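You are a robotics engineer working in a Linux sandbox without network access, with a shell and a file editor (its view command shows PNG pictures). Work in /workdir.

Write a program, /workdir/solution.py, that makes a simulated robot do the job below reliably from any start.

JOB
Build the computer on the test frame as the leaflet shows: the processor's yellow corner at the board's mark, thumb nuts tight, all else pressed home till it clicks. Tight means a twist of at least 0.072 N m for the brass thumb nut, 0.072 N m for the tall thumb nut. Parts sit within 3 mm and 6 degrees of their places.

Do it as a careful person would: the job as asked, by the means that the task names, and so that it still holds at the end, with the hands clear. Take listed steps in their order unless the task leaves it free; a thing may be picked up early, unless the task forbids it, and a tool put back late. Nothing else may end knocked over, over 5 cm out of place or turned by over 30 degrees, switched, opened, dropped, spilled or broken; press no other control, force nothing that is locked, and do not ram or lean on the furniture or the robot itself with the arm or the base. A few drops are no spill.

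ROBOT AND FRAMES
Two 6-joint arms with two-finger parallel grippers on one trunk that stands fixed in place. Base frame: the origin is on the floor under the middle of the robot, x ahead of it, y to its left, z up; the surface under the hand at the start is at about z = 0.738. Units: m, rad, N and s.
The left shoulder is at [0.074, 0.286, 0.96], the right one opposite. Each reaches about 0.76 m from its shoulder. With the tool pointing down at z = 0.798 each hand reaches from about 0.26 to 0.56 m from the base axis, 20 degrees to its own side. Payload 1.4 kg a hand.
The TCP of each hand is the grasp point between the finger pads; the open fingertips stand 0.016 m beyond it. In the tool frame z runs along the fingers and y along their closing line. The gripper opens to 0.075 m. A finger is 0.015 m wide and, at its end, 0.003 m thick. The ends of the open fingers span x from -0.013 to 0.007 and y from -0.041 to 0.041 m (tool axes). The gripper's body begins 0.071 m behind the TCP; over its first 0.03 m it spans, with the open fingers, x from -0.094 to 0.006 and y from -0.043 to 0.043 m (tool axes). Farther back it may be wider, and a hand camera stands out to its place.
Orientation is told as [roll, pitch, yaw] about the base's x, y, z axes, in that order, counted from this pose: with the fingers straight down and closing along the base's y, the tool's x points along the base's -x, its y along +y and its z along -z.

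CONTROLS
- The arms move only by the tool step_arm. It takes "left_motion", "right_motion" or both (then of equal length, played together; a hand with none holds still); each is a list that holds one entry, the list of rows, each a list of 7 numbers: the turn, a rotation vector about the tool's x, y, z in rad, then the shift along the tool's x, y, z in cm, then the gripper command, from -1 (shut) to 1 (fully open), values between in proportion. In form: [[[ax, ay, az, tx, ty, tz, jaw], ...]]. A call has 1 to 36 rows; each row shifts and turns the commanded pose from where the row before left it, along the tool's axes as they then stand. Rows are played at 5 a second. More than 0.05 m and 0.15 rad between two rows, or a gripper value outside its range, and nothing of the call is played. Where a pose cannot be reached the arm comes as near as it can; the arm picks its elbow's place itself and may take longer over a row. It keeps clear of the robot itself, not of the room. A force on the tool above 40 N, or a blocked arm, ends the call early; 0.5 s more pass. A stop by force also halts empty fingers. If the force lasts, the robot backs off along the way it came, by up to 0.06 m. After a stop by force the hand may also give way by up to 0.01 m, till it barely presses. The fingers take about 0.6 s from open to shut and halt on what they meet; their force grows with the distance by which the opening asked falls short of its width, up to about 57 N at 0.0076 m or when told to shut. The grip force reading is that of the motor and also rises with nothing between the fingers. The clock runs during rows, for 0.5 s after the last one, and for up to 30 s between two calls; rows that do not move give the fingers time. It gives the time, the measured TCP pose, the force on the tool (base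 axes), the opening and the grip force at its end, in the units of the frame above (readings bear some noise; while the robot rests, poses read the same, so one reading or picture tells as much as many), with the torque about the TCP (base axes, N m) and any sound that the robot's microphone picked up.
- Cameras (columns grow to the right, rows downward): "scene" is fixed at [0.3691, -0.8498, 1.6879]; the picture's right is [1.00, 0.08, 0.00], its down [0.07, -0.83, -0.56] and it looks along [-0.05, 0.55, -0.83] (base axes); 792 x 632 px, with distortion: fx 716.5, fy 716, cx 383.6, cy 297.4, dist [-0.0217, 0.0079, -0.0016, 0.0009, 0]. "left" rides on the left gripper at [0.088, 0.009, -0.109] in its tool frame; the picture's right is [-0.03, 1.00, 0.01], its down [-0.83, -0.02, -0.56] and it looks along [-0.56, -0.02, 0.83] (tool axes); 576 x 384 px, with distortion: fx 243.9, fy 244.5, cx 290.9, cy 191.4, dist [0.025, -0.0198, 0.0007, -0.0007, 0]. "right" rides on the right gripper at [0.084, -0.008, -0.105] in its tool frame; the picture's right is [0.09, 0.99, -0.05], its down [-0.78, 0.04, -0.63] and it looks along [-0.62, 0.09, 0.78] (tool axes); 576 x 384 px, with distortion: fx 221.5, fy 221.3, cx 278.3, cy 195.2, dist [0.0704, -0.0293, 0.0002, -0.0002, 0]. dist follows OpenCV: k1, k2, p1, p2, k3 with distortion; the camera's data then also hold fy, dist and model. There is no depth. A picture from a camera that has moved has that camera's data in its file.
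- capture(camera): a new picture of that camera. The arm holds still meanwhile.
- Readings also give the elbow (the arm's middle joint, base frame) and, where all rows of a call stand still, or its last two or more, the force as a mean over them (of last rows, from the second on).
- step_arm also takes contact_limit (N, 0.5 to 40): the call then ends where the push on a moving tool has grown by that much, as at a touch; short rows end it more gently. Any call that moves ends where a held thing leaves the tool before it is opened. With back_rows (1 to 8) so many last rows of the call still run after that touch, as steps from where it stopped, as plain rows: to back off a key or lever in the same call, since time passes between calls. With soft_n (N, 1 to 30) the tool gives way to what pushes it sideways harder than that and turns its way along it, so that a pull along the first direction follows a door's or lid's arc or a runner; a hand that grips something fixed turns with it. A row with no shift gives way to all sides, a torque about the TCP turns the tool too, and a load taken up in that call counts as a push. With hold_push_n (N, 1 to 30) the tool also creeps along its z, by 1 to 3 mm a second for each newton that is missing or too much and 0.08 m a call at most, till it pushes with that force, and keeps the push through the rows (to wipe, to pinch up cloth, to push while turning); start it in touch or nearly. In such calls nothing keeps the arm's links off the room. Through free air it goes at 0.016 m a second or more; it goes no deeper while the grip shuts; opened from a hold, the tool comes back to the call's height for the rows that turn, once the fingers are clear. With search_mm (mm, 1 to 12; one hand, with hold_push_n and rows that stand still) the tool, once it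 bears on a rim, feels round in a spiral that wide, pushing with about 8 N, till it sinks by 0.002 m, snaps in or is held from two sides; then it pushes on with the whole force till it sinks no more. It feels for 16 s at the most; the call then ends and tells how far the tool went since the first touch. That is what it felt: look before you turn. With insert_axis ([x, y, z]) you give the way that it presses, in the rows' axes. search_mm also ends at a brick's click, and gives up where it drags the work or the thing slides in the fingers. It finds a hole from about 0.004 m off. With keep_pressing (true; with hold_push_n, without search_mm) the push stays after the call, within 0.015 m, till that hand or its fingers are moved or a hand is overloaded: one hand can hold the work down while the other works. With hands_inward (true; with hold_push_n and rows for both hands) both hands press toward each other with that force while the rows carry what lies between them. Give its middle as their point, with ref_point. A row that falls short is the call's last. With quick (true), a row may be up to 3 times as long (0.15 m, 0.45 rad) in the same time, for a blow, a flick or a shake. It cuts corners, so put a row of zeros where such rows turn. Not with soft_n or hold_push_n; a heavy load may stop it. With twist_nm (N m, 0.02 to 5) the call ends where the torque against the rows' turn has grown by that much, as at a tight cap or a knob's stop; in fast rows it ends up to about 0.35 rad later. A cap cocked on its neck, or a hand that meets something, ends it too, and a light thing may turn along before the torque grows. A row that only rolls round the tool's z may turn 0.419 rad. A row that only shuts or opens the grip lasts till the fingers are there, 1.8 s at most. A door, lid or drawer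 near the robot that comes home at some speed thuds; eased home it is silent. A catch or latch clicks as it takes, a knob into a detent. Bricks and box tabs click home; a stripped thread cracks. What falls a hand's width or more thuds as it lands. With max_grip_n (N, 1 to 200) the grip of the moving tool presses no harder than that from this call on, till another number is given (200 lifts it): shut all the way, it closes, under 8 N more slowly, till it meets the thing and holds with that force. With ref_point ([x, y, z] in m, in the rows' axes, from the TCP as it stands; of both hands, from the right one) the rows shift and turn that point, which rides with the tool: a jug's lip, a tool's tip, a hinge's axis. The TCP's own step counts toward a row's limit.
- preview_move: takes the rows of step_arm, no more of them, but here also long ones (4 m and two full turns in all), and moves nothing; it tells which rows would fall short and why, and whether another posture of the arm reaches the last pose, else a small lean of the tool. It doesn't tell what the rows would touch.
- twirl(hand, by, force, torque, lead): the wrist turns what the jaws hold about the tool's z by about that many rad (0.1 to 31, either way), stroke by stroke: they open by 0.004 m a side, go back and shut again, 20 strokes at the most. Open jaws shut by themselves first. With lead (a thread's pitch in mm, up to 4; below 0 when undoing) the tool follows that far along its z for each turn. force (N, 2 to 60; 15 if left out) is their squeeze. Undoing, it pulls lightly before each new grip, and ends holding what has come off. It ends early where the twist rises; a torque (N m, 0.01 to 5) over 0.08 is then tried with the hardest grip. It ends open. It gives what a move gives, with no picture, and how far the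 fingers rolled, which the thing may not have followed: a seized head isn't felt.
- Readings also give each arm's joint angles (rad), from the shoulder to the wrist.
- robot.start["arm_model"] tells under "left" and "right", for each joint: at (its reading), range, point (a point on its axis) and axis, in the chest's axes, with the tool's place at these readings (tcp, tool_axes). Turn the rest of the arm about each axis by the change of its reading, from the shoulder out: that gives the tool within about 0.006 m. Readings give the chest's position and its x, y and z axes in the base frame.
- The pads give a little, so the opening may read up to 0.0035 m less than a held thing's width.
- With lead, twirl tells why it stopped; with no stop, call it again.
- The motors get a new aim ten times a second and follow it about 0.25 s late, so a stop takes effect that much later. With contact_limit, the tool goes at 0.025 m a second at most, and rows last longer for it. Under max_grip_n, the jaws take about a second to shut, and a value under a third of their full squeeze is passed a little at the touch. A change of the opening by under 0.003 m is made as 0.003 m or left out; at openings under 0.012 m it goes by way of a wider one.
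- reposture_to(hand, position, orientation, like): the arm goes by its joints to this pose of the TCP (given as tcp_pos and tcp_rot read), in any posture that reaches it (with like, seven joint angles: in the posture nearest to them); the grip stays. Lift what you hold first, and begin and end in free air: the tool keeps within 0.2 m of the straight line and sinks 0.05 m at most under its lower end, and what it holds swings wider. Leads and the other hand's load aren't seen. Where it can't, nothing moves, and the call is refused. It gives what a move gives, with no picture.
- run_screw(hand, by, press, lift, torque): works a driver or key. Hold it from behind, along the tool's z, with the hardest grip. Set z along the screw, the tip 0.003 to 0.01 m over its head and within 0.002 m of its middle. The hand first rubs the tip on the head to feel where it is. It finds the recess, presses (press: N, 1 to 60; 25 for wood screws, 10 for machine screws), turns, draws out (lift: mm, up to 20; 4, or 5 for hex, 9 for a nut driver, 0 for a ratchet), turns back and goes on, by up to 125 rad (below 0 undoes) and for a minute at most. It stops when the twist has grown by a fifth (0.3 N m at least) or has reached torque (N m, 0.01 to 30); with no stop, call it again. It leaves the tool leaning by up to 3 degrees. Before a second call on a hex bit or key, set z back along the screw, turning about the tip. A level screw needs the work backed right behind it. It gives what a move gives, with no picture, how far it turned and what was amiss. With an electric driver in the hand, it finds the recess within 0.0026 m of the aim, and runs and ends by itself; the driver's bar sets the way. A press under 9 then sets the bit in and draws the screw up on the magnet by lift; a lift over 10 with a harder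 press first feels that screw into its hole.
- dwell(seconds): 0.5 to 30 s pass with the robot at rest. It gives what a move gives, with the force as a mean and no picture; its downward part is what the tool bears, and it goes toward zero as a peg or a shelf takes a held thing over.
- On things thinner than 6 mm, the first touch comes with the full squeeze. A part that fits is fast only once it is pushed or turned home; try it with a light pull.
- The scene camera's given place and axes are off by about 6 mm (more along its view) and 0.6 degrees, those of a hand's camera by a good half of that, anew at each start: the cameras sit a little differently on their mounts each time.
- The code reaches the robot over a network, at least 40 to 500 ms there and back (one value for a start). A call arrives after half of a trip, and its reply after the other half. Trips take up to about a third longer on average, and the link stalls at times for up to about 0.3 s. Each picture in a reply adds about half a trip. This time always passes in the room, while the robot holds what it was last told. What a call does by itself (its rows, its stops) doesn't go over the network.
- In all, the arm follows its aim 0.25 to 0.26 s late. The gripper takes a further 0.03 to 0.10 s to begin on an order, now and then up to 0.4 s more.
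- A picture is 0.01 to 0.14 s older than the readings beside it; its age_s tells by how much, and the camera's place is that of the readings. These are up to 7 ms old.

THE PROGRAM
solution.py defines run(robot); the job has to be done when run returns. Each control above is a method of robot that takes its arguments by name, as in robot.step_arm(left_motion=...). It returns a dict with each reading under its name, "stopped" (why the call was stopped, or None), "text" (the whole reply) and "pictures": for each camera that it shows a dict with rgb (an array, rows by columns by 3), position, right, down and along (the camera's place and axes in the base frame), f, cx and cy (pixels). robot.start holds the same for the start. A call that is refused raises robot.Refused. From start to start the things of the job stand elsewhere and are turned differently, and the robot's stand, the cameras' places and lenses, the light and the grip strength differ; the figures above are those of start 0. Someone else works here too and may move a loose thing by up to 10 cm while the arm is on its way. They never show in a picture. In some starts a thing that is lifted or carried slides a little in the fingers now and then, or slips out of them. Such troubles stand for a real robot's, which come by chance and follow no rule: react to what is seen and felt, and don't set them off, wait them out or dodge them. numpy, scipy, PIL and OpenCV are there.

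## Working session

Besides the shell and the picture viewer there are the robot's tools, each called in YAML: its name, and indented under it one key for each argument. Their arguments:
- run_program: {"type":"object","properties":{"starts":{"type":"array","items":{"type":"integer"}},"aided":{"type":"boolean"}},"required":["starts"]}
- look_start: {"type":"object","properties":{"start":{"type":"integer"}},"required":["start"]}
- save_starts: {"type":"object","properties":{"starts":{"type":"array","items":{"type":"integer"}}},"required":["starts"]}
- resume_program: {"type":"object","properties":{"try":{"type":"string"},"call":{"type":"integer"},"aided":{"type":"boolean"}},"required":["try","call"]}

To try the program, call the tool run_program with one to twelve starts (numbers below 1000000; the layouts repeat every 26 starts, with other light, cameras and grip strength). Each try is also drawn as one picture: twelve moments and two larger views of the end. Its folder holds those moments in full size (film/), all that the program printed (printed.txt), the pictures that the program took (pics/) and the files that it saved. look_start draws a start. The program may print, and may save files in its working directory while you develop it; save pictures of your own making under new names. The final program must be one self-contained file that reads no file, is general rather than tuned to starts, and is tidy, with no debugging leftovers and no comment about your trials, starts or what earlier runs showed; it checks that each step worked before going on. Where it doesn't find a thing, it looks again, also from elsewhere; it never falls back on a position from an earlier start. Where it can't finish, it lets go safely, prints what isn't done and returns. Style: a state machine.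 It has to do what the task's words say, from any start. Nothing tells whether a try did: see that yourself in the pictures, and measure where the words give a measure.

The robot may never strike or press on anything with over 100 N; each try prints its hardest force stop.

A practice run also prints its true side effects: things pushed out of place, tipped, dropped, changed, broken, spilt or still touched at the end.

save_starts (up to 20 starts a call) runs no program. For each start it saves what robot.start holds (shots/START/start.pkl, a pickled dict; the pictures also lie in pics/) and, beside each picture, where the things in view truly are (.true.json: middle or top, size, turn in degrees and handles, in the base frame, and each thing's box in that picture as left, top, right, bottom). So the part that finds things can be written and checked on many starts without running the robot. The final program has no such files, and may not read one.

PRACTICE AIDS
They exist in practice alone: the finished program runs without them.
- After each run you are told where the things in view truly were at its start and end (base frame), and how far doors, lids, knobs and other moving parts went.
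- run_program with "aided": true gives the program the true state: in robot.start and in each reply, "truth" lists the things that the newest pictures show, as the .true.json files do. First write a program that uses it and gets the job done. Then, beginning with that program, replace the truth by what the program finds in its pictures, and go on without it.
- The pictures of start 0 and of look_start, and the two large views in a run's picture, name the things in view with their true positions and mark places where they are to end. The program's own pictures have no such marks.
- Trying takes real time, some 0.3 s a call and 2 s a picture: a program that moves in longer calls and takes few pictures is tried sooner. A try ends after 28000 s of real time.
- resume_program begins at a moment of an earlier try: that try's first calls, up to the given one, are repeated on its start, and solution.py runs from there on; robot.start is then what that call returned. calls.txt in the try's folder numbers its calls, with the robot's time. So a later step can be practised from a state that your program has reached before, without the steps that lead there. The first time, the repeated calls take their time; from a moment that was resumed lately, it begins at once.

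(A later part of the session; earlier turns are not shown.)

run_program:
  starts: [417,421,422,424,426,427]
  aided: true

```text
start 417: the program ran to its end; ended at 2224 s after 1294 calls; force stops 0; side effects: tc card on the floor; picture: runs/066_start417/film.png
truly, at the start (base frame, m): test frame middle [0.504, 0.085, 0.763], turned -34.0 degrees; mainboard middle [0.606, 0.316, 0.76], turned -6.0 degrees; processor middle [0.381, -0.108, 0.758], turned -103.0 degrees; heat sink middle [0.46, -0.146, 0.762], turned -130.0 degrees; brass thumb nut middle [0.425, 0.3, 0.751], turned -93.0 degrees; brass thumb nut middle [0.479, -0.238, 0.751], turned -34.0 degrees; brass thumb nut middle [0.383, 0.327, 0.751], turned -49.0 degrees; brass thumb nut middle [0.459, 0.424, 0.751], turned -127.0 degrees; storage module middle [0.338, -0.246, 0.752], turned 56.0 degrees; tall thumb nut middle [0.345, -0.19, 0.751], turned -116.0 degrees; tall thumb nut middle [0.466, 0.331, 0.751], turned 175.0 degrees; cooling fan middle [0.415, -0.383, 0.752], turned -30.0 degrees; fan guard middle [0.614, -0.306, 0.75], turned -39.0 degrees; memory module middle [0.626, -0.129, 0.764], turned 71.0 degrees; memory module middle [0.655, -0.139, 0.764], turned 71.0 degrees; network card middle [0.726, -0.249, 0.75], turned -7.0 degrees
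truly, at the end (base frame, m): test frame middle [0.504, 0.085, 0.763], turned -34.0 degrees; mainboard middle [0.504, 0.086, 0.784], turned -34.0 degrees; heat sink middle [0.506, 0.098, 0.795], turned -34.0 degrees; brass thumb nut middle [0.459, 0.424, 0.751], turned -127.0 degrees; storage module middle [0.565, 0.063, 0.778], turned 146.0 degrees; tall thumb nut middle [0.466, 0.331, 0.751], turned 175.0 degrees; cooling fan middle [0.506, 0.098, 0.813], turned 56.0 degrees; fan guard middle [0.506, 0.098, 0.82], turned 56.0 degrees; memory module middle [0.615, -0.162, 0.764], turned 51.0 degrees

start 421: the program ran to its end; ended at 3064 s after 1677 calls; force stops 0; side effects: none; picture: runs/066_start421/film.png
truly, at the start (base frame, m): test frame middle [0.476, -0.232, 0.749], turned -119.0 degrees; mainboard middle [0.616, -0.018, 0.747], turned -137.0 degrees; processor middle [0.231, -0.306, 0.745], turned -134.0 degrees; heat sink middle [0.333, -0.639, 0.749], turned 153.0 degrees; brass thumb nut middle [0.19, -0.366, 0.738], turned 71.0 degrees; brass thumb nut middle [0.448, 0.066, 0.738], turned 2.0 degrees; brass thumb nut middle [0.452, 0.132, 0.738], turned -129.0 degrees; brass thumb nut middle [0.619, 0.129, 0.738], turned 99.0 degrees; storage module middle [0.106, -0.472, 0.739], turned 75.0 degrees; tall thumb nut middle [0.274, -0.477, 0.738], turned 110.0 degrees; tall thumb nut middle [0.394, 0.037, 0.738], turned -141.0 degrees; cooling fan middle [0.324, -0.155, 0.739], turned 18.0 degrees; fan guard middle [0.296, -0.411, 0.737], turned 156.0 degrees; memory module middle [0.397, -0.446, 0.751], turned 65.0 degrees; memory module middle [0.425, -0.459, 0.751], turned 65.0 degrees; network card middle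 [0.523, -0.517, 0.736], turned -57.0 degrees
truly, at the end (base frame, m): test frame middle [0.472, -0.233, 0.749], turned -117.0 degrees; mainboard middle [0.472, -0.233, 0.771], turned -117.0 degrees; processor middle [0.484, -0.234, 0.763], turned -117.0 degrees; heat sink middle [0.484, -0.232, 0.786], turned -117.0 degrees; brass thumb nut middle [0.19, -0.366, 0.738], turned 71.0 degrees; brass thumb nut middle [0.196, -0.515, 0.737], turned 120.0 degrees; brass thumb nut middle [0.439, -0.134, 0.77], turned 101.0 degrees; brass thumb nut middle [0.619, 0.129, 0.738], turned 99.0 degrees; storage module middle [0.453, -0.28, 0.768], turned 59.0 degrees; tall thumb nut middle [0.274, -0.477, 0.738], turned 110.0 degrees; tall thumb nut middle [0.394, 0.037, 0.738], turned -141.0 degrees; cooling fan middle [0.322, -0.153, 0.739], turned 17.0 degrees; fan guard middle [0.296, -0.411, 0.737], turned 156.0 degrees; memory module middle [0.402, -0.331, 0.735], turned 159.0 degrees; memory module middle [0.441, -0.218, 0.774], turned -117.0 degrees; network card middle [0.504, -0.172, 0.78], turned -116.0 degrees

start 422: the program ran to its end; ended at 1678 s after 1002 calls; force stops 0; side effects: none; picture: runs/066_start422/film.png
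truly, at the start (base frame, m): test frame middle [0.456, 0.007, 0.766], turned 38.0 degrees; mainboard middle [0.498, 0.291, 0.764], turned -114.0 degrees; processor middle [0.409, -0.463, 0.761], turned -84.0 degrees; heat sink middle [0.68, -0.316, 0.766], turned -75.0 degrees; brass thumb nut middle [0.338, 0.143, 0.755], turned -166.0 degrees; brass thumb nut middle [0.375, 0.195, 0.755], turned -108.0 degrees; brass thumb nut middle [0.367, 0.291, 0.755], turned 96.0 degrees; brass thumb nut middle [0.215, -0.322, 0.755], turned 112.0 degrees; storage module middle [0.282, -0.407, 0.756], turned 78.0 degrees; tall thumb nut middle [0.252, -0.331, 0.755], turned 63.0 degrees; tall thumb nut middle [0.532, 0.425, 0.755], turned -149.0 degrees; cooling fan middle [0.37, -0.136, 0.756], turned -22.0 degrees; fan guard middle [0.281, -0.183, 0.754], turned -59.0 degrees; memory module middle [0.531, -0.258, 0.768], turned -108.0 degrees; memory module middle [0.561, -0.268, 0.768], turned 72.0 degrees; network card middle [0.418, -0.3, 0.753], turned 33.0 degrees
truly, at the end (base frame, m): test frame middle [0.456, 0.007, 0.766], turned 38.0 degrees; mainboard middle [0.455, 0.007, 0.788], turned 38.0 degrees; heat sink middle [0.445, 0.014, 0.799], turned -142.0 degrees; brass thumb nut middle [0.443, -0.096, 0.787], turned -134.0 degrees; brass thumb nut middle [0.215, -0.322, 0.755], turned 112.0 degrees; storage module middle [0.497, 0.058, 0.782], turned 39.0 degrees; tall thumb nut middle [0.252, -0.331, 0.755], turned 63.0 degrees; tall thumb nut middle [0.532, 0.425, 0.755], turned -149.0 degrees; cooling fan middle [0.445, 0.014, 0.817], turned 38.0 degrees; fan guard middle [0.445, 0.014, 0.824], turned -142.0 degrees; memory module middle [0.469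, -0.187, 0.758], turned -45.0 degrees; memory module middle [0.476, -0.019, 0.791], turned 38.0 degrees; network card middle [0.4, -0.033, 0.797], turned 39.0 degrees; yellow boot stick middle [0.5, -0.051, 0.798], turned -142.0 degrees; chip carrier middle [0.406, -0.46, 0.754], turned -94.0 degrees

start 424: the program ran to its end; ended at 2033 s after 1289 calls; force stops 0; side effects: none; picture: runs/066_start424/film.png
truly, at the start (base frame, m): test frame middle [0.537, 0.026, 0.748], turned -96.0 degrees; mainboard middle [0.562, 0.392, 0.745], turned -95.0 degrees; processor middle [0.403, -0.145, 0.743], turned 91.0 degrees; heat sink middle [0.523, -0.147, 0.747], turned -90.0 degrees; brass thumb nut middle [0.532, 0.173, 0.736], turned 34.0 degrees; brass thumb nut middle [0.58, 0.24, 0.736], turned 146.0 degrees; brass thumb nut middle [0.491, 0.238, 0.736], turned 30.0 degrees; brass thumb nut middle [0.389, 0.286, 0.736], turned -24.0 degrees; storage module middle [0.458, -0.234, 0.737], turned -16.0 degrees; tall thumb nut middle [0.561, -0.297, 0.736], turned 52.0 degrees; tall thumb nut middle [0.382, -0.29, 0.736], turned -55.0 degrees; cooling fan middle [0.646, -0.337, 0.737], turned 119.0 degrees; fan guard middle [0.564, -0.422, 0.735], turned 47.0 degrees; memory module middle [0.624, -0.181, 0.75], turned -93.0 degrees; memory module middle [0.656, -0.183, 0.75], turned -93.0 degrees; network card middle [0.438, -0.374, 0.735], turned 48.0 degrees
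truly, at the end (base frame, m): test frame middle [0.538, 0.026, 0.748], turned -96.0 degrees; mainboard middle [0.538, 0.026, 0.771], turned -96.0 degrees; heat sink middle [0.551, 0.03, 0.781], turned -96.0 degrees; brass thumb nut middle [0.471, 0.11, 0.769], turned 17.0 degrees; brass thumb nut middle [0.58, 0.24, 0.736], turned 146.0 degrees; brass thumb nut middle [0.491, 0.238, 0.736], turned 30.0 degrees; brass thumb nut middle [0.389, 0.286, 0.736], turned -24.0 degrees; storage module middle [0.547, -0.041, 0.764], turned 84.0 degrees; tall thumb nut middle [0.53, -0.32, 0.736], turned -112.0 degrees; tall thumb nut middle [0.382, -0.29, 0.736], turned -55.0 degrees; cooling fan middle [0.551, 0.03, 0.801], turned 84.0 degrees; fan guard middle [0.551, 0.03, 0.808], turned -96.0 degrees; memory module middle [0.56, -0.125, 0.74], turned -147.0 degrees; memory module middle [0.503, 0.03, 0.774], turned -96.0 degrees; network card middle [0.547, 0.096, 0.78], turned -96.0 degrees; yellow boot stick middle [0.462, 0.033, 0.781], turned -95.0 degrees

start 426: the program ran to its end; ended at 198 s after 112 calls; force stops 0; side effects: none; picture: runs/066_start426/film.png
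truly, at the start (base frame, m): test frame middle [0.472, 0.342, 0.762], turned 45.0 degrees; mainboard middle [0.506, 0.641, 0.76], turned -138.0 degrees; processor middle [0.414, 0.04, 0.758], turned 82.0 degrees; heat sink middle [0.509, 0.095, 0.762], turned -73.0 degrees; brass thumb nut middle [0.314, 0.278, 0.751], turned 69.0 degrees; brass thumb nut middle [0.425, -0.05, 0.751], turned -158.0 degrees; brass thumb nut middle [0.308, 0.511, 0.751], turned -122.0 degrees; brass thumb nut middle [0.218, 0.567, 0.751], turned 43.0 degrees; storage module middle [0.477, -0.145, 0.752], turned -82.0 degrees; tall thumb nut middle [0.341, 0.541, 0.751], turned -166.0 degrees; tall thumb nut middle [0.531, -0.05, 0.751], turned -64.0 degrees; cooling fan middle [0.583, -0.157, 0.752], turned 0.0 degrees; fan guard middle [0.648, -0.031, 0.75], turned 47.0 degrees; memory module middle [0.617, 0.141, 0.764], turned 104.0 degrees; memory module middle [0.647, 0.148, 0.764], turned 104.0 degrees; network card middle [0.381, 0.131, 0.75], turned 166.0 degrees
truly, at the end (base frame, m): test frame middle [0.472, 0.342, 0.762], turned 45.0 degrees; mainboard middle [0.506, 0.641, 0.76], turned -138.0 degrees; processor middle [0.414, 0.04, 0.758], turned 82.0 degrees; heat sink middle [0.509, 0.095, 0.762], turned -73.0 degrees; brass thumb nut middle [0.314, 0.278, 0.751], turned 69.0 degrees; brass thumb nut middle [0.425, -0.05, 0.751], turned -158.0 degrees; brass thumb nut middle [0.308, 0.511, 0.751], turned -122.0 degrees; brass thumb nut middle [0.218, 0.567, 0.751], turned 43.0 degrees; storage module middle [0.477, -0.145, 0.752], turned -82.0 degrees; tall thumb nut middle [0.341, 0.541, 0.751], turned -166.0 degrees; tall thumb nut middle [0.531, -0.05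, 0.751], turned -64.0 degrees; cooling fan middle [0.583, -0.157, 0.752], turned 0.0 degrees; fan guard middle [0.648, -0.031, 0.75], turned 47.0 degrees; memory module middle [0.617, 0.141, 0.764], turned 104.0 degrees; memory module middle [0.647, 0.148, 0.764], turned 104.0 degrees; network card middle [0.381, 0.131, 0.75], turned 166.0 degrees

start 427: the program ran to its end; ended at 3849 s after 2395 calls; force stops 1, the hardest at 89 N; side effects: none; picture: runs/066_start427/film.png
truly, at the start (base frame, m): test frame middle [0.457, -0.063, 0.75], turned 164.0 degrees; mainboard middle [0.605, 0.188, 0.748], turned 175.0 degrees; processor middle [0.289, -0.25, 0.745], turned -82.0 degrees; heat sink middle [0.497, -0.576, 0.75], turned -90.0 degrees; brass thumb nut middle [0.336, 0.039, 0.739], turned -65.0 degrees; brass thumb nut middle [0.294, -0.407, 0.739], turned -142.0 degrees; brass thumb nut middle [0.451, 0.093, 0.739], turned -125.0 degrees; brass thumb nut middle [0.256, -0.319, 0.739], turned -102.0 degrees; storage module middle [0.424, -0.456, 0.74], turned 35.0 degrees; tall thumb nut middle [0.46, 0.268, 0.738], turned 145.0 degrees; tall thumb nut middle [0.363, 0.13, 0.738], turned -146.0 degrees; cooling fan middle [0.373, -0.363, 0.74], turned -53.0 degrees; fan guard middle [0.3, -0.509, 0.737], turned 171.0 degrees; memory module middle [0.518, -0.351, 0.752], turned 102.0 degrees; memory module middle [0.55, -0.344, 0.752], turned 102.0 degrees; network card middle [0.399, -0.219, 0.737], turned -142.0 degrees
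truly, at the end (base frame, m): test frame middle [0.457, -0.063, 0.75], turned 164.0 degrees; mainboard middle [0.457, -0.063, 0.773], turned 164.0 degrees; processor middle [0.459, -0.076, 0.764], turned 165.0 degrees; heat sink middle [0.471, -0.077, 0.784], turned 74.0 degrees; brass thumb nut middle [0.336, 0.039, 0.739], turned -65.0 degrees; brass thumb nut middle [0.294, -0.407, 0.739], turned -142.0 degrees; brass thumb nut middle [0.551, -0.01, 0.772], turned -54.0 degrees; brass thumb nut middle [0.256, -0.319, 0.739], turned -102.0 degrees; storage module middle [0.389, -0.06, 0.767], turned 164.0 degrees; tall thumb nut middle [0.46, 0.268, 0.738], turned 145.0 degrees; tall thumb nut middle [0.363, 0.13, 0.738], turned -146.0 degrees; cooling fan middle [0.471, -0.077, 0.803], turned 75.0 degrees; fan guard middle [0.561, -0.081, 0.75], turned 2.0 degrees; memory module middle [0.559, -0.134, 0.767], turned 169.0 degrees; memory module middle [0.358, -0.544, 0.736], turned 151.0 degrees; network card middle [0.525, -0.084, 0.783], turned 165.0 degrees
```

```bash
cd /workdir; cat > tools/sb.py <<'E'
import sys,glob,re
for s in sys.argv[1:]:
    d=sorted(glob.glob(f'/workdir/runs/*_start{s}'))[-1]; at=''; o=[]; pecks=0; last=''
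    for l in open(d+'/printed.txt'):
        l=l.rstrip()
        if l.startswith('@'):
            if pecks>4: o.append(f'[{at} {pecks} pecks]')
            pecks=0; w=l.split(); at=w[0]+' '+' '.join(w[4:5])[:5]; st=w[3]
            if w[3] in('SLIDE','DRAG','PRESS','SURVEY','HAND_OVER') and w[0]!='@2': o.append(f'{at} {w[3][:6]}')
        elif 'peck' in l: pecks+=1
        elif l.startswith(('DROP','GIVE')): o.append('\n  '+at+' '+l[:4])
        elif 'guess' in l: o.append('g '+' '.join(l.split()[1:3]))
        elif 'found' in l and st=='SEARCH': o.append(re.sub(r'.*up | w.*|\s+','',l) and 'up'+re.sub(r'\s+',' ',re.sub(r'.*up | w.*','',l)))
        elif re.match(r'[a-z_]+: |Not fit|All parts|Traceback|\w+Error',l): o.append(at+' '+re.sub(r'the \w+ arm was stopped: stopped in row \d+ |; the commanded.*|the ','',l)[:90])
    print(s,' | '.join(o))
E
python tools/sb.py 426 417 422 424
```

```text
426 @70 mainb take: left arm was stopped: out of reach | @71 mainb recover: left arm was stopped: out of reach | @73 mainb recover: it found no way there; nothing moved | @76 mainb recover: it found no way there; nothing moved | @79 mainb recover: it found no way there; nothing moved | @82 mainb recover: it found no way there; nothing moved | @85 mainb recover: it found no way there; nothing moved | @88 mainb recover: left arm was stopped: out of reach | @90 mainb recover: it found no way there; nothing moved | @93 mainb recover: it found no way there; nothing moved | @96 mainb recover: it found no way there; nothing moved | @99 mainb recover: it found no way there; nothing moved | @102 mainb recover: it found no way there; nothing moved | @105 mainb finish: it found no way there; nothing moved | @105 mainb Not fitted: mainboard, brass thumb nut, processor, storage module, heat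 sink, cooling fan,
417 
  @106 brass DROP | g 0.84 0.84 | up[-0. 0. 1.] | @146 brass DRAG | @164 brass DRAG | [@210 brass 22 pecks] | 
  @312 proce DROP | g 1.34 1.34 | up[-0. 0. 1.] | @376 proce PRESS | 
  @399 stora DROP | g 1.07 1.05 | up[-0. 0. 1.] | @451 stora insert: storage module has slid too far in fingers | 
  @532 cooli DROP | g 1.49 1.49 | up[-0. -0. 1.] | 
  @609 fan DROP | g 1.10 1.10 | up[ 0. -0. 1.] | @678 fan PRESS | @695 boot take: boot stick lies otherwise than was thought | @718 boot set_down: boot stick did not stay where it was set down | g 1.27 1.23 | up[-0. -1. 0.] | @743 slott SLIDE | @785 memor HAND_O | @804 memor HAND_O | @825 memor HAND_O | @844 memor HAND_O | @862 memor HAND_O | 
  @884 memor DROP | g 0.95 0.94 | up[ 0. -1. 0.] | @905 memor take: memory module lies otherwise than was thought | @912 memor take: memory module lies otherwise than was thought | @914 memor take: jaws stopped at 21.6 mm on memory module | g 1.13 1.10 | up[-0. -1. -0.] | @950 memor take: memory module lies otherwise than was thought | 
  @950 memor GIVE | @968 boot HAND_O | 
  @985 boot DROP | g 1.59 1.59 | up[-0. -1. -0.] | @1093 netwo HAND_O | 
  @1114 netwo DROP | g 0.00 0.00 | g 0.00 0.00 | @1139 netwo SURVEY | g 0.00 0.00 | g 0.00 0.00 | @1215 netwo SURVEY | g 0.00 0.00 | g 0.00 0.00 | 
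  @1275 netwo GIVE | @1291 netwo All parts are fitted.
422 
  @103 brass DROP | g 0.58 0.57 | up[-0. 0.9 -0.5] | [@176 brass 7 pecks] | 
  @218 proce DROP | g 1.08 1.04 | up[0. 0. 1.] | @250 proce take: processor is not where it was | g 1.63 1.63 | up[-0. 0. 1.] | @264 proce take: processor lies otherwise than was thought | @293 proce PRESS | 
  @314 stora DROP | g 0.64 0.60 | up[ 0. -0. 1.] | @344 stora DRAG | 
  @483 cooli DROP | g 0.65 0.63 | up[ 0. -0. 1.] | 
  @549 fan DROP | g 0.86 0.83 | up[-0.1 0.2 1. ] | @625 fan PRESS | 
  @671 memor DROP | g 1.04 0.89 | up[ 0. -1. 0.] | @743 memor PRESS | 
  @771 boot DROP | g 1.45 1.43 | up[-0. -1. -0.] | @815 boot HAND_O | @910 netwo HAND_O | 
  @927 netwo DROP | g 1.29 1.27 | up[-1. 0.1 0. ] | @957 netwo HAND_O | @998 netwo All parts are fitted.
424 
  @103 brass DROP | g 0.54 0.52 | up[-0. 0. 1.] | @179 proce take: (left hand): held thing left tool | g 1.90 1.90 | up[0. 0. 1.] | @211 proce take: processor lies otherwise than was thought | 
  @214 proce DROP | g 1.26 1.24 | up[ 0. -0. 1.] | @248 proce take: processor is not where it was | g 0.76 0.73 | up[0. 0. 1.] | @264 proce take: processor is not where it was | g 0.77 0.74 | up[0. 0. 1.] | @317 proce PRESS | 
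  @335 stora DROP | g 0.87 0.87 | up[-0. 0. -1.] | @380 stora HAND_O | @429 stora PRESS | 
  @471 cooli DROP | g 0.55 0.53 | up[-0.4 0.2 0.9] | @582 cooli PRESS | 
  @593 fan DROP | g 0.65 0.50 | up[ 0.7 -0.1 -0.7] | @642 fan HAND_O | @685 fan PRESS | @701 fan PRESS | @718 fan PRESS | @734 fan check: fan guard does not click | @735 fan take: fan guard lies otherwise than was thought | @798 fan PRESS | @820 fan PRESS | @837 fan PRESS | @852 fan check: fan guard does not sit on its seat | g 0.73 0.72 | up[ 0.1 0. -1. ] | @889 fan HAND_O | @930 fan PRESS | @948 boot take: boot stick is not where it was | g 1.63 1.62 | up[ 0. -1. -0.] | @966 slott SLIDE | 
  @983 memor DROP | g 0.90 0.89 | up[-0. 1. 0.] | @1073 boot DRAG | @1073 boot drag: boot stick is not where it was | g 1.78 1.78 | up[-0. -1. -0.] | 
  @1090 boot DROP | g 1.63 1.63 | up[-0. -1. -0.] | @1136 boot HAND_O | @1199 netwo HAND_O | 
  @1216 netwo DROP | g 1.42 1.42 | up[-1. 0.1 -0. ] | @1249 netwo HAND_O | @1285 netwo All parts are fitted.
```

```bash
cd /workdir; python tools/sb.py 421 427; sed -n 1,30p runs/066_start426/printed.txt | cut -c1-330; cat src/g_arm.py
```

```text
421 @104 brass take: brass thumb nut is not where it was | g 0.79 0.78 | up[ 1. -0. 0.] | 
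  @120 brass DROP | g 0.37 0.32 | g 0.70 0.67 | up[ 0.9 -0.4 -0. ] | @161 brass take: brass thumb nut does not sit in fingers as it should | @224 proce take: processor is not where it was | g 0.19 0.17 | g 0.72 0.72 | up[-0. -0. 1.] | 
  @246 proce DROP | g 1.17 1.17 | up[0. 0. 1.] | @274 proce take: jaws stopped at 0.0 mm on processor | g 0.64 0.60 | up[0. 0. 1.] | @331 proce PRESS | 
  @351 stora DROP | g 0.00 0.00 | g 0.00 0.00 | @389 stora SURVEY | g 0.00 0.00 | g 0.00 0.00 | @467 stora SURVEY | g 0.00 0.00 | 
  @527 stora GIVE | @548 heat insert: heat sink does not go into its seat | [@548 heat 28 pecks] | @674 heat insert: heat sink does not go into its seat | [@674 heat 28 pecks] | @834 heat insert: heat sink does not go into its seat | [@834 heat 28 pecks] | @966 heat insert: heat sink does not go into its seat | [@966 heat 28 pecks] | [@1137 heat 11 pecks] | @1194 heat check: heat sink does not sit on its seat | g 0.50 0.50 | up[ 0.1 -0. 1. ] | [@1232 heat 12 pecks] | @1297 heat check: heat sink does not sit on its seat | 
  @1304 heat GIVE | 
  @1333 memor DROP | g 0.62 0.61 | up[-0. -1. -0.] | 
  @1419 boot DROP | g 0.67 0.55 | up[ 1. -0. 0.] | @1451 boot DRAG | @1474 boot insert: right arm was stopped: out of reach | @1501 boot recover: right arm was stopped: out of reach | @1504 boot recover: right arm was stopped: out of reach | @1507 boot recover: right arm was stopped: out of reach | @1537 netwo HAND_O | 
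  @1556 netwo DROP | g 1.16 1.16 | up[ 0.9 -0.1 -0.3] | @1590 netwo HAND_O | @1629 netwo PRESS | @1673 netwo All parts are fitted.
427 @84 mainb insert: (left hand): held thing left tool | g 0.92 0.88 | up[ 0. -0.3 1. ] | @100 mainb take: jaws stopped at 0.0 mm on mainboard | g 0.93 0.79 | up[ 0. -0.3 1. ] | 
  @178 brass DROP | g 0.74 0.73 | up[ 0.8 0.6 -0. ] | 
  @257 proce DROP | g 0.83 0.83 | up[-0.1 -0. 1. ] | [@301 proce 9 pecks] | @342 proce PRESS | 
  @367 stora DROP | g 0.76 0.75 | up[ 0. -0. -1.] | @417 stora HAND_O | @417 stora hand_over: storage module does not sit in fingers as it should | g 0.98 0.97 | up[ 0. 0. -1.] | @460 stora HAND_O | @460 stora hand_over: storage module does not sit in fingers as it should | g 0.84 0.84 | up[ 0. 0. -1.] | @512 stora HAND_O | @512 stora hand_over: storage module does not sit in fingers as it should | @525 stora HAND_O | @525 stora hand_over: storage module does not sit in fingers as it should | g 0.90 0.87 | up[ 0. -0. -1.] | @576 stora HAND_O | 
  @650 cooli DROP | g 1.22 1.20 | up[0. 0. 1.] | 
  @708 fan DROP | g 1.16 1.16 | up[0. 0. 1.] | @781 fan PRESS | @805 fan PRESS | @826 fan PRESS | @849 fan check: fan guard does not click | @868 fan insert: fan guard does not go into its seat | [@868 fan 28 pecks] | @1044 fan check: fan guard does not sit on its seat | g 0.58 0.55 | up[0. 0. 1.] | @1118 fan PRESS | @1118 fan press: (right hand): force on tool passed its limit at 89 N (readings are from after stop) | @1140 fan check: fan guard does not sit on its seat | g 0.11 0.11 | g 0.23 0.22 | up[-0.5 0.7 -0.6] | @1163 fan take: jaws stopped at 2.4 mm on fan guard | 
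  @1177 fan GIVE | 
  @1210 memor DROP | g 0.89 0.88 | up[ 0.3 0.9 -0.4] | @1266 memor insert: memory module does not go into its seat | [@1266 memor 28 pecks] | @1493 memor insert: memory module does not go into its seat | [@1493 memor 28 pecks] | @1709 memor HAND_O | @1732 memor HAND_O | @1759 memor insert: memory module has slid too far in fingers | [@1759 memor 14 pecks] | @1901 memor HAND_O | @1922 memor HAND_O | @1944 memor insert: memory module has slid too far in fingers | [@1944 memor 18 pecks] | 
  @2112 memor GIVE | 
  @2126 boot DROP | g 1.37 1.37 | up[-0.1 1. -0. ] | @2254 netwo HAND_O | 
  @2274 netwo DROP | g 0.44 0.37 | g 1.63 1.62 | up[ 1. 0.1 -0. ] | @2346 netwo HAND_O | @2391 netwo All parts are fitted.
@2 t0 real1 SURVEY  
   scale 0.951 missing []
@70 t142 real251 CHOOSE  
@70 t142 real251 PLAN mainboard 
@70 t142 real270 TAKE mainboard 7.8 L0[40,12,8]=
   !! 71 ['left hand out of reach, approached as far as the arm can: row 1 (row 1: the arm would meet the other arm; short by 0.038 m and 0.035 rad)']
take: the left arm was stopped: out of reach
@71 t170 real283 RECOVER mainboard 
   !! 73 ['left hand out of reach, approached as far as the arm can: row 1 (row 1: the arm would meet the other arm; short by 0.023 m and 0.017 rad)']
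recover: the left arm was stopped: out of reach
@73 t171 real284 RECOVER mainboard 
recover: it found no way there; nothing moved
@76 t173 real285 RECOVER mainboard 
recover: it found no way there; nothing moved
@79 t174 real285 RECOVER mainboard 
recover: it found no way there; nothing moved
@82 t176 real286 RECOVER mainboard 
recover: it found no way there; nothing moved
@85 t178 real287 RECOVER mainboard 
recover: it found no way there; nothing moved
@88 t179 real288 RECOVER mainboard 
   !! 90 ['left hand out of reach, approached as far as the arm can: row 1 (row 1: the arm would meet the other arm; short by 0.022 m and 0.035 rad)']
recover: the left arm was stopped: out of reach
@90 t181 real289 RECOVER mainboard 
recover: it found no way there; nothing moved
@93 t182 real290 RECOVER mainboard 
recover: it found no way there; nothing moved
@96 t184 real291 RECOVER mainboard 
recover: it found no way there; nothing moved
@99 t186 real292 RECOVER mainboard 


# ---------------------------------------------------------------------------------------------
# One arm: where it truly is, and how to move it against its friction
# ---------------------------------------------------------------------------------------------

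FULL_OPENING = 0.075
ROW_SHIFT, ROW_TURN, ROWS_PER_CALL = 0.045, 0.135, 36
JOINT_SIGNS = {"left": np.array([-1, 1, 1, 1, 1, 1]), "right": np.array([1, 1, 1, 1, -1, -1])}
JOINT_ZEROS = np.array([0, 0, 1, 1, 1, 0]) * np.pi / 2
BIAS_LIMITS = np.array([4, 16, 18, 20, 15, 8]) * 1e-3
JOINT_LEAD, TOOL_LEAD = 0.45, 0.62  # rad by which a command may lead before the robot takes the arm for blocked
POSE_NOISE = (1.3, 0.16)  # of the tool's turn (rad) and place (m), for each radian of noise in the joint angles
GREY_PATCH = np.array([(6, y, z) for y in range(-30, 31, 2) for z in range(-85, -74, 2)]) * MM


class Setback(Exception):
    """A step did not work out and has to be tried again."""


def camera_pose(picture):
    u, _, v = np.linalg.svd(np.c_[picture["right"], picture["down"], picture["along"]])
    return pose(u @ v, picture["position"])


class Arm:
    """q holds the angles that the motors read. All poses passed in or out are true ones."""

    UNFORESEEN = np.array([1.6, 0.7, 0.8, 1.1, 1.0, 0.8]) * 1e-3

    def __init__(self, robot, hand, belief, trunk):
        self.robot, self.hand, self.trunk = robot, hand, trunk
        self.base = UnknownPose(belief, inverse(trunk.T) @ shift(SHOULDER[hand]), spread((0.3, 0.3, 0.05), 2))
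        self.mount = UnknownPose(belief, np.eye(4), spread(0.4, 4.0))
        self.offsets = Unknown(belief, np.zeros(6), [0.015, 0.015, 0.015, 0.035, 0.035, 0.035])
        self.sag = Unknown(belief, np.array([0, 0.8, 0.8, 5, 3, 0]) * 1e-3, np.array([0, 0.4, 0.5, 2, 3, 0]) * 1e-3)
        self.lash = Unknown(belief, np.array([2.8, 1.2, 0.1, 0.3, 0.8, 0.8]) * 1e-3, 0.5e-3)
        self.unforeseen = Unknown(belief, np.zeros(6), self.UNFORESEEN)
        self.side, self.bias, self.effort, self.band_gain = np.zeros(6), np.zeros(6), np.zeros(6), np.ones(6)
        self.q, self.heard, self.jaws, self.squeeze = None, "", FULL_OPENING, 200
        self.weight, self.load_middle, self.calls, self.synced, self.balked = 0.0, np.zeros(3), 0, 0, []
        self.take(robot.start)
        self.command, self.stopped = self.read_pose(), False
        picture = self.capture()
        self.mount.T = inverse(self.command) @ camera_pose(picture)
        view = View(picture, 1, None)
        grey = view.rgb[view.cells(view.project(apply(inverse(self.mount.T), GREY_PATCH)))].mean(0)
        self.tint = (grey / grey.mean()) ** 0.9
        self.woods = [View(picture, self.tint, None).wood]

    def read_pose(self):
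        axes = Rotation.from_euler("xyz", self.reply[self.hand + "_tcp_rot"]).as_matrix()
        return pose(axes, self.reply[self.hand + "_tcp_pos"]) @ DOWN

    def take(self, reply):
        """Note a reply. Its coarse joint angles are refined by its tool pose."""
        self.reply, self.opening = reply, reply[self.hand + "_opening"]
        self.heard += reply["text"]
        q = (np.delete(reply[self.hand + "_joint angles"], 2) - JOINT_ZEROS) * JOINT_SIGNS[self.hand]
        J, miss = jacobian(self.hand, q), to_twist(inverse(tool_pose(self.hand, q)) @ self.read_pose())
        q = q + J.T @ np.linalg.solve(J @ J.T + np.diag(np.repeat(POSE_NOISE, 3) ** 2), miss)
        if self.q is not None:
            moved = q - self.q
            self.side = np.clip(self.side + moved / 0.004, -1, 1)
            self.fade(np.exp(-abs(moved) / np.array([0.02, 0.15, 0.15, 0.15, 0.15, 0.15]) - 0.05))
        self.q = q

    def fade(self, kept):
        """Keep only these shares of the errors that belong to one posture."""
        self.unforeseen.value *= kept
        self.unforeseen.derive(kept[:, None] * self.unforeseen.J)
        self.unforeseen.loosen(np.diag((1 - kept ** 2) * self.UNFORESEEN ** 2))

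    def capture(self):
        reply = self.robot.capture(camera=self.hand)
        self.heard += reply["text"]
        return reply["pictures"][self.hand]

    def errors(self, q, side):
        """True angles less read ones."""
        load = gravity_torques(self.hand, q) - self.effort
        return self.offsets.value + self.sag.value * load - self.lash.value * side + self.unforeseen.value

    def footing(self):
        return self.trunk.placed() @ self.base.placed() @ shift(-SHOULDER[self.hand])

    def placed(self):
        true = self.q + self.errors(self.q, self.side)
        J = (self.offsets.J + (gravity_torques(self.hand, self.q) - self.effort)[:, None] * self.sag.J
             - self.side[:, None] * self.lash.J + self.unforeseen.J)
        return self.footing() @ Placed(tool_pose(self.hand, true), jacobian(self.hand, true) @ J)

    @property
    def T(self):
        return self.pose_at(self.q + self.errors(self.q, self.side))

    def camera(self):
        return self.placed() @ self.mount.placed()

    def pose_at(self, angles):
        return self.footing().T @ tool_pose(self.hand, angles)

    def angles(self, T):
        return joints_for(self.hand, inverse(self.footing().T) @ T)[0]

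    def room(self, T):
        """The room (rad) that is left to the arm's limits at pose(s) T."""
        q, room = joints_for(self.hand, inverse(self.footing().T) @ T)
        q = q - self.offsets.value
        return np.minimum(room, np.minimum(q - LOWEST, HIGHEST - q).min(-1))

    def nearest(self, T):
        """Pose(s) as close to T as the arm's limits allow."""
        return self.pose_at(np.clip(self.angles(T), LOWEST + self.offsets.value + 0.02, HIGHEST + self.offsets.value - 0.02))

    def unswung(self, T, point):
        """T tipped a little about a point, so that the first joint, which has much play, need not move."""
        def tipped(angle):
            return shift(point) @ from_twist(np.r_[angle * outward, 0, 0, 0]) @ shift(-point) @ T

        outward, swing = unit((point - SHOULDER[self.hand]) * (1, 1, 0)), self.angles(T)[0]
        angle = 0.01 * (self.angles(self.T)[0] - swing) / (self.angles(tipped(0.01))[0] - swing)
        return tipped(angle) if abs(angle) < 0.025 else T

    def nodded(self, T, heights):
        """T raised by the second joint alone, which leaves the others at rest."""
        reach = norm((T[:3, 3] - SHOULDER[self.hand])[:2])
        return self.pose_at(self.angles(T) - np.outer(heights, np.eye(6)[1]) / reach)

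    def band(self, q):
        """How far the command has to lead a joint to keep it sliding."""
        load = abs(gravity_torques(self.hand, q) - self.effort)
        return self.band_gain * (np.array([3.8, 2, 1, 6.5, 7, 6.5]) + np.array([0, 1.1, 1, 1, 1, 0]) * load) * 1e-3

    def efforts(self, T, force=0 * UP, lever=0 * UP):
        """Joint torques with which the tool at T bears its load, and pushes with a force at the end of a lever."""
        moment = np.cross(lever, force) + np.cross(T[:3, :3] @ self.load_middle, self.weight * UP)
        return jacobian(self.hand, self.angles(T)).T @ (np.array([moment, force + self.weight * UP]) @ T[:3, :3]).ravel()

    def strength(self, T, point):
        """How hard the tool at T can push down at a point."""
        lead, q = (self.efforts(T, -UP, point - T[:3, 3]) - self.efforts(T)) / STIFFNESS, self.angles(T) - self.offsets.value
        room = np.clip(np.where(lead > 0, HIGHEST - q, q - LOWEST) - 0.02, 0, JOINT_LEAD)
        return min(*room / np.maximum(abs(lead), 1e-6), TOOL_LEAD / norm(jacobian(self.hand, q)[:3] @ lead))

    def lead(self):
        return joints_for(self.hand, self.command)[0] - self.q

    def send(self, commands, quick=False):
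        """Play rows that take the commanded pose through these joint angles."""
        aims, last = [], joints_for(self.hand, self.command)[0]
        for q in np.clip(commands, LOWEST + 0.005, HIGHEST - 0.005):
            for count in itertools.count(1):
                poses = tool_pose(self.hand, np.linspace(last, q, count + 1))
                steps = to_twist(inverse(poses[:-1]) @ poses[1:])
                if norm(steps[:, :3]).max() < ROW_TURN * (3 if quick else 1) and norm(steps[:, 3:]).max() < ROW_SHIFT:
                    break
            aims += list(poses[1:])
            last = q
        for first in range(0, len(aims), ROWS_PER_CALL):
            rows = []
            for aim in aims[first:first + ROWS_PER_CALL]:
                step = to_twist(inverse(self.command) @ aim)
                step = np.r_[step[:3].round(3), step[3:].round(4)]
                self.command = self.command @ from_twist(step)
                rows.append([*step[:3].tolist(), *(step[3:] * 100).tolist(), 2 * self.jaws / FULL_OPENING - 1])
            self.calls += 1
            self.take(self.robot.step_arm(**{self.hand + "_motion": [rows]}, max_grip_n=self.squeeze, quick=quick))
            if self.reply["stopped"] or "out of reach" in self.reply["text"]:
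                why = self.reply["stopped"] or "out of reach"
                self.command, self.effort, self.stopped = tool_pose(self.hand, self.q), np.zeros(6), True
                raise Setback(f"the {self.hand} arm was stopped: {why}")

    @contextlib.contextmanager
    def venturing(self, T):
        """Remember a pose as one to avoid if the move to it fails."""
        self.balked.append(self.angles(T))
        yield
        self.balked.pop()

    def resync(self):
        """Make sure of the commanded pose after the robot has moved it by itself."""
        here = tool_pose(self.hand, self.q)
        self.take(self.robot.reposture_to(
            hand=self.hand, position=here[:3, 3].tolist(),
            orientation=Rotation.from_matrix((here @ DOWN)[:3, :3]).as_euler("xyz").tolist(),
            like=np.insert(self.q * JOINT_SIGNS[self.hand] + JOINT_ZEROS, 2, 0).tolist()))
        self.command, self.stopped = here, False

    def course(self, poses, force=0 * UP):
        """Commands that lead the joints through poses; the angles to be read at the end; and how far each joint will
        have gone by then since it last turned back."""
        self.effort = self.efforts(self.T, force)
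        last, side = self.q + self.errors(self.q, self.side), self.side
        strain = np.clip((self.lead() - self.bias - self.effort / STIFFNESS) / self.band(self.q), -1, 1)
        commands, travel = [], np.zeros(6)
        for T, true in zip(poses, self.angles(np.array(poses))):
            step, last, self.effort = true - last, true, self.efforts(T, force)
            travel = np.where(step * travel < 0, 0, travel) + step
            strain, side = (np.clip(state + step / 0.0015, -1, 1) for state in (strain, side))
            q = true - self.errors(true, side)
            strain[0] *= abs(travel[0]) > 0.0005
            commands.append(q + self.bias + self.band(q) * strain + self.effort / STIFFNESS)
        return commands, q, travel

    def follow(self, poses, free=True, quick=False):
        """Go through poses, one a row. In free air, learn from what is left of the way."""
        commands, q, travel = self.course(poses)
        self.send(commands, quick)
        if free:
            miss = np.clip(q - self.q, -0.02, 0.02) * (abs(travel) > 0.003)
            self.bias = np.clip(self.bias + 0.3 * miss, -BIAS_LIMITS, BIAS_LIMITS)
            lagging = np.clip(miss * np.sign(travel) / self.band(q), -1, 1) * (abs(travel) > 0.01)
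            self.band_gain = np.clip(self.band_gain + 0.05 * lagging, 0.5, 1.8)

    def line(self, T, step=0.015, free=True):
        self.follow(straight(self.T, T, step), free)

    def settle(self, T, aside, above, tries=6):
        """Correct until the tool rests at T, within so many millimetres."""
        for _ in range(tries):
            here = self.T
            miss = (here[:3, 3] - T[:3, 3]) / (aside, aside, above)
            if norm(miss) < MM and norm(to_twist(inverse(here) @ T)[:3]) < 0.012:
                return
            self.follow([T])

    def exert(self, T, force, point, before=()):
        """Push with a force at a point, about a pose that is reached through some others."""
        commands, true = self.course(before)[0] if len(before) else [], self.angles(T)
        self.effort = self.efforts(T, force, point - T[:3, 3])
        yielding = np.clip(3 * np.linalg.solve(jacobian(self.hand, true), np.r_[0, 0, 0, unit(force) @ T[:3, :3]]), -1, 1)
        self.send([*commands, true - self.errors(true, self.side) + self.bias + self.band(true) * yielding + self.effort / STIFFNESS])

    def haul(self, T, force):
        """Go straight to T, pushing with a force all the way."""
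        self.send(self.course(straight(self.T, T, 0.005), force)[0])

    def relax(self):
        """Take the strain out of the joints, so that a jolt does not move them."""
        self.effort = np.zeros(6)
        self.send([self.q + self.bias])

    def grip(self, opening, squeeze=200):
        self.jaws, self.squeeze = float(np.clip(opening, 0, FULL_OPENING)), squeeze
        self.weight *= not opening
        self.send([self.q + self.lead()])
```

```bash
cd /workdir; d=runs/066_start426; grep -n "^\(3[3-8]\|6[7-9]\|7[0-6]\) " $d/moves.txt | cut -c1-150; sed -n 69,77p $d/calls.txt | cut -c1-260; ls $d/film | head -20; cat src/e_kinematics.py | head -30
```

```text
17:34 l q 1009 -38 236 -211 7 -12 | lag -2 -8 11 -8 -9 8 | bias 0 -2 -3 2 -3 -2 | op 60.0 F 1.9 2.4 1.4
18:35 r q -1353 196 193 -220 7 307 | lag -2 13 -12 -7 9 2 | bias -1 -1 0 0 0 1 | op 60.0 F -0.4 3.9 -1.3
19:37 r q -960 206 182 -225 0 2 | lag 7 13 -11 0 -7 -10 | bias 0 1 -2 0 1 -1 | op 60.0 F -2.1 2.3 -0.2
34:67 l q -360 834 -272 -1054 -68 -1136 | lag -4 11 -2 0 -12 -6 | bias -3 -3 -1 3 -1 0 | op 60.0 F -6.3 2.0 -0.1
35:69 l q -623 1160 -677 -616 537 -1759 | lag -4 18 -16 9 9 -9 | bias -2 -4 1 0 -2 0 | op 60.0 F -6.2 5.3 1.1
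36:71 l q -623 1160 -670 -622 538 -1764 | lag 1169 -39 -88 241 -513 -1 | bias -2 -2 -2 2 -1 0 | op 17.1 F -1.4 -0.6 0.6
37:72 l q -623 1160 -670 -622 538 -1764 | lag 0 0 0 0 0 0 | bias -2 -2 -2 2 -1 0 | op 17.1 F -0.5 1.2 0.6
38:73 l q -623 1160 -670 -622 538 -1764 | lag -1 -66 -64 106 0 -2 | bias -2 -2 -2 2 -1 0 | op 17.1 F -1.5 0.8 0.8
39:74 l q -623 1160 -670 -622 538 -1764 | lag 0 0 0 0 0 0 | bias -2 -2 -2 2 -1 0 | op 17.1 F -1.0 1.4 0.8
40:75 l q -623 1160 -670 -622 537 -1765 | lag -1 1 0 1 1 0 | bias -2 -2 -2 2 -1 0 | op 17.1 F -1.6 1.8 0.1
69 141.8 s step_arm
70 141.9 s capture
71 169.8 s step_arm
72 170.6 s step_arm
73 171.4 s step_arm
74 172.1 s step_arm
75 172.9 s step_arm
76 173.7 s step_arm
77 174.5 s step_arm
00_0s.png
01_13s.png
02_28s.png
03_35s.png
04_48s.png
05_60s.png
06_75s.png
07_89s.png
08_132s.png
09_142s.png
10_179s.png
11_198s.png


# ---------------------------------------------------------------------------------------------
# Arm kinematics
# ---------------------------------------------------------------------------------------------

SHOULDER = {"left": np.array([0.06, 0.3, 0.96]), "right": np.array([0.06, -0.3, 0.96])}
LINKS = [(0, 0, 0), (0.02, 0, 0), (0, 0, 0.264), (0.245, 0, 0.06), (0, 0, -0.074), (0, 0, 0)]
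AXES = [2, 1, 1, 1, 0, 2]
DOWN = turn(1, np.pi)
WRIST_TO_TOOL = shift((-0.044, 0, -0.1663)) @ DOWN
LOWEST = np.array([-2.58, -1.536, -1.536, -3.107, -1.536, -2.059])
HIGHEST = np.array([2.58, 2.059, 1.483, -0.035, 1.536, 2.059])
STIFFNESS = np.array([80.0, 80.0, 80.0, 10.0, 10.0, 10.0])
LINK_MASSES = [(1, 1.47, (0, 0, 0.13)), (2, 0.98, (0.12, 0, 0.055)), (3, 0.47, (0, 0, -0.05)),
               (4, 0.4, (0, 0, 0)), (5, 0.75, (0, 0, -0.07))]


def link_poses(hand, q):
    """Poses of the six links and of the tool."""
    poses = [shift(SHOULDER[hand])]
    for k in range(6):
        poses.append(poses[-1] @ shift(LINKS[k]) @ turn(AXES[k], q[..., k]))
    return poses[1:] + [poses[-1] @ WRIST_TO_TOOL]


def tool_pose(hand, q):
    return link_poses(hand, q)[-1]
```

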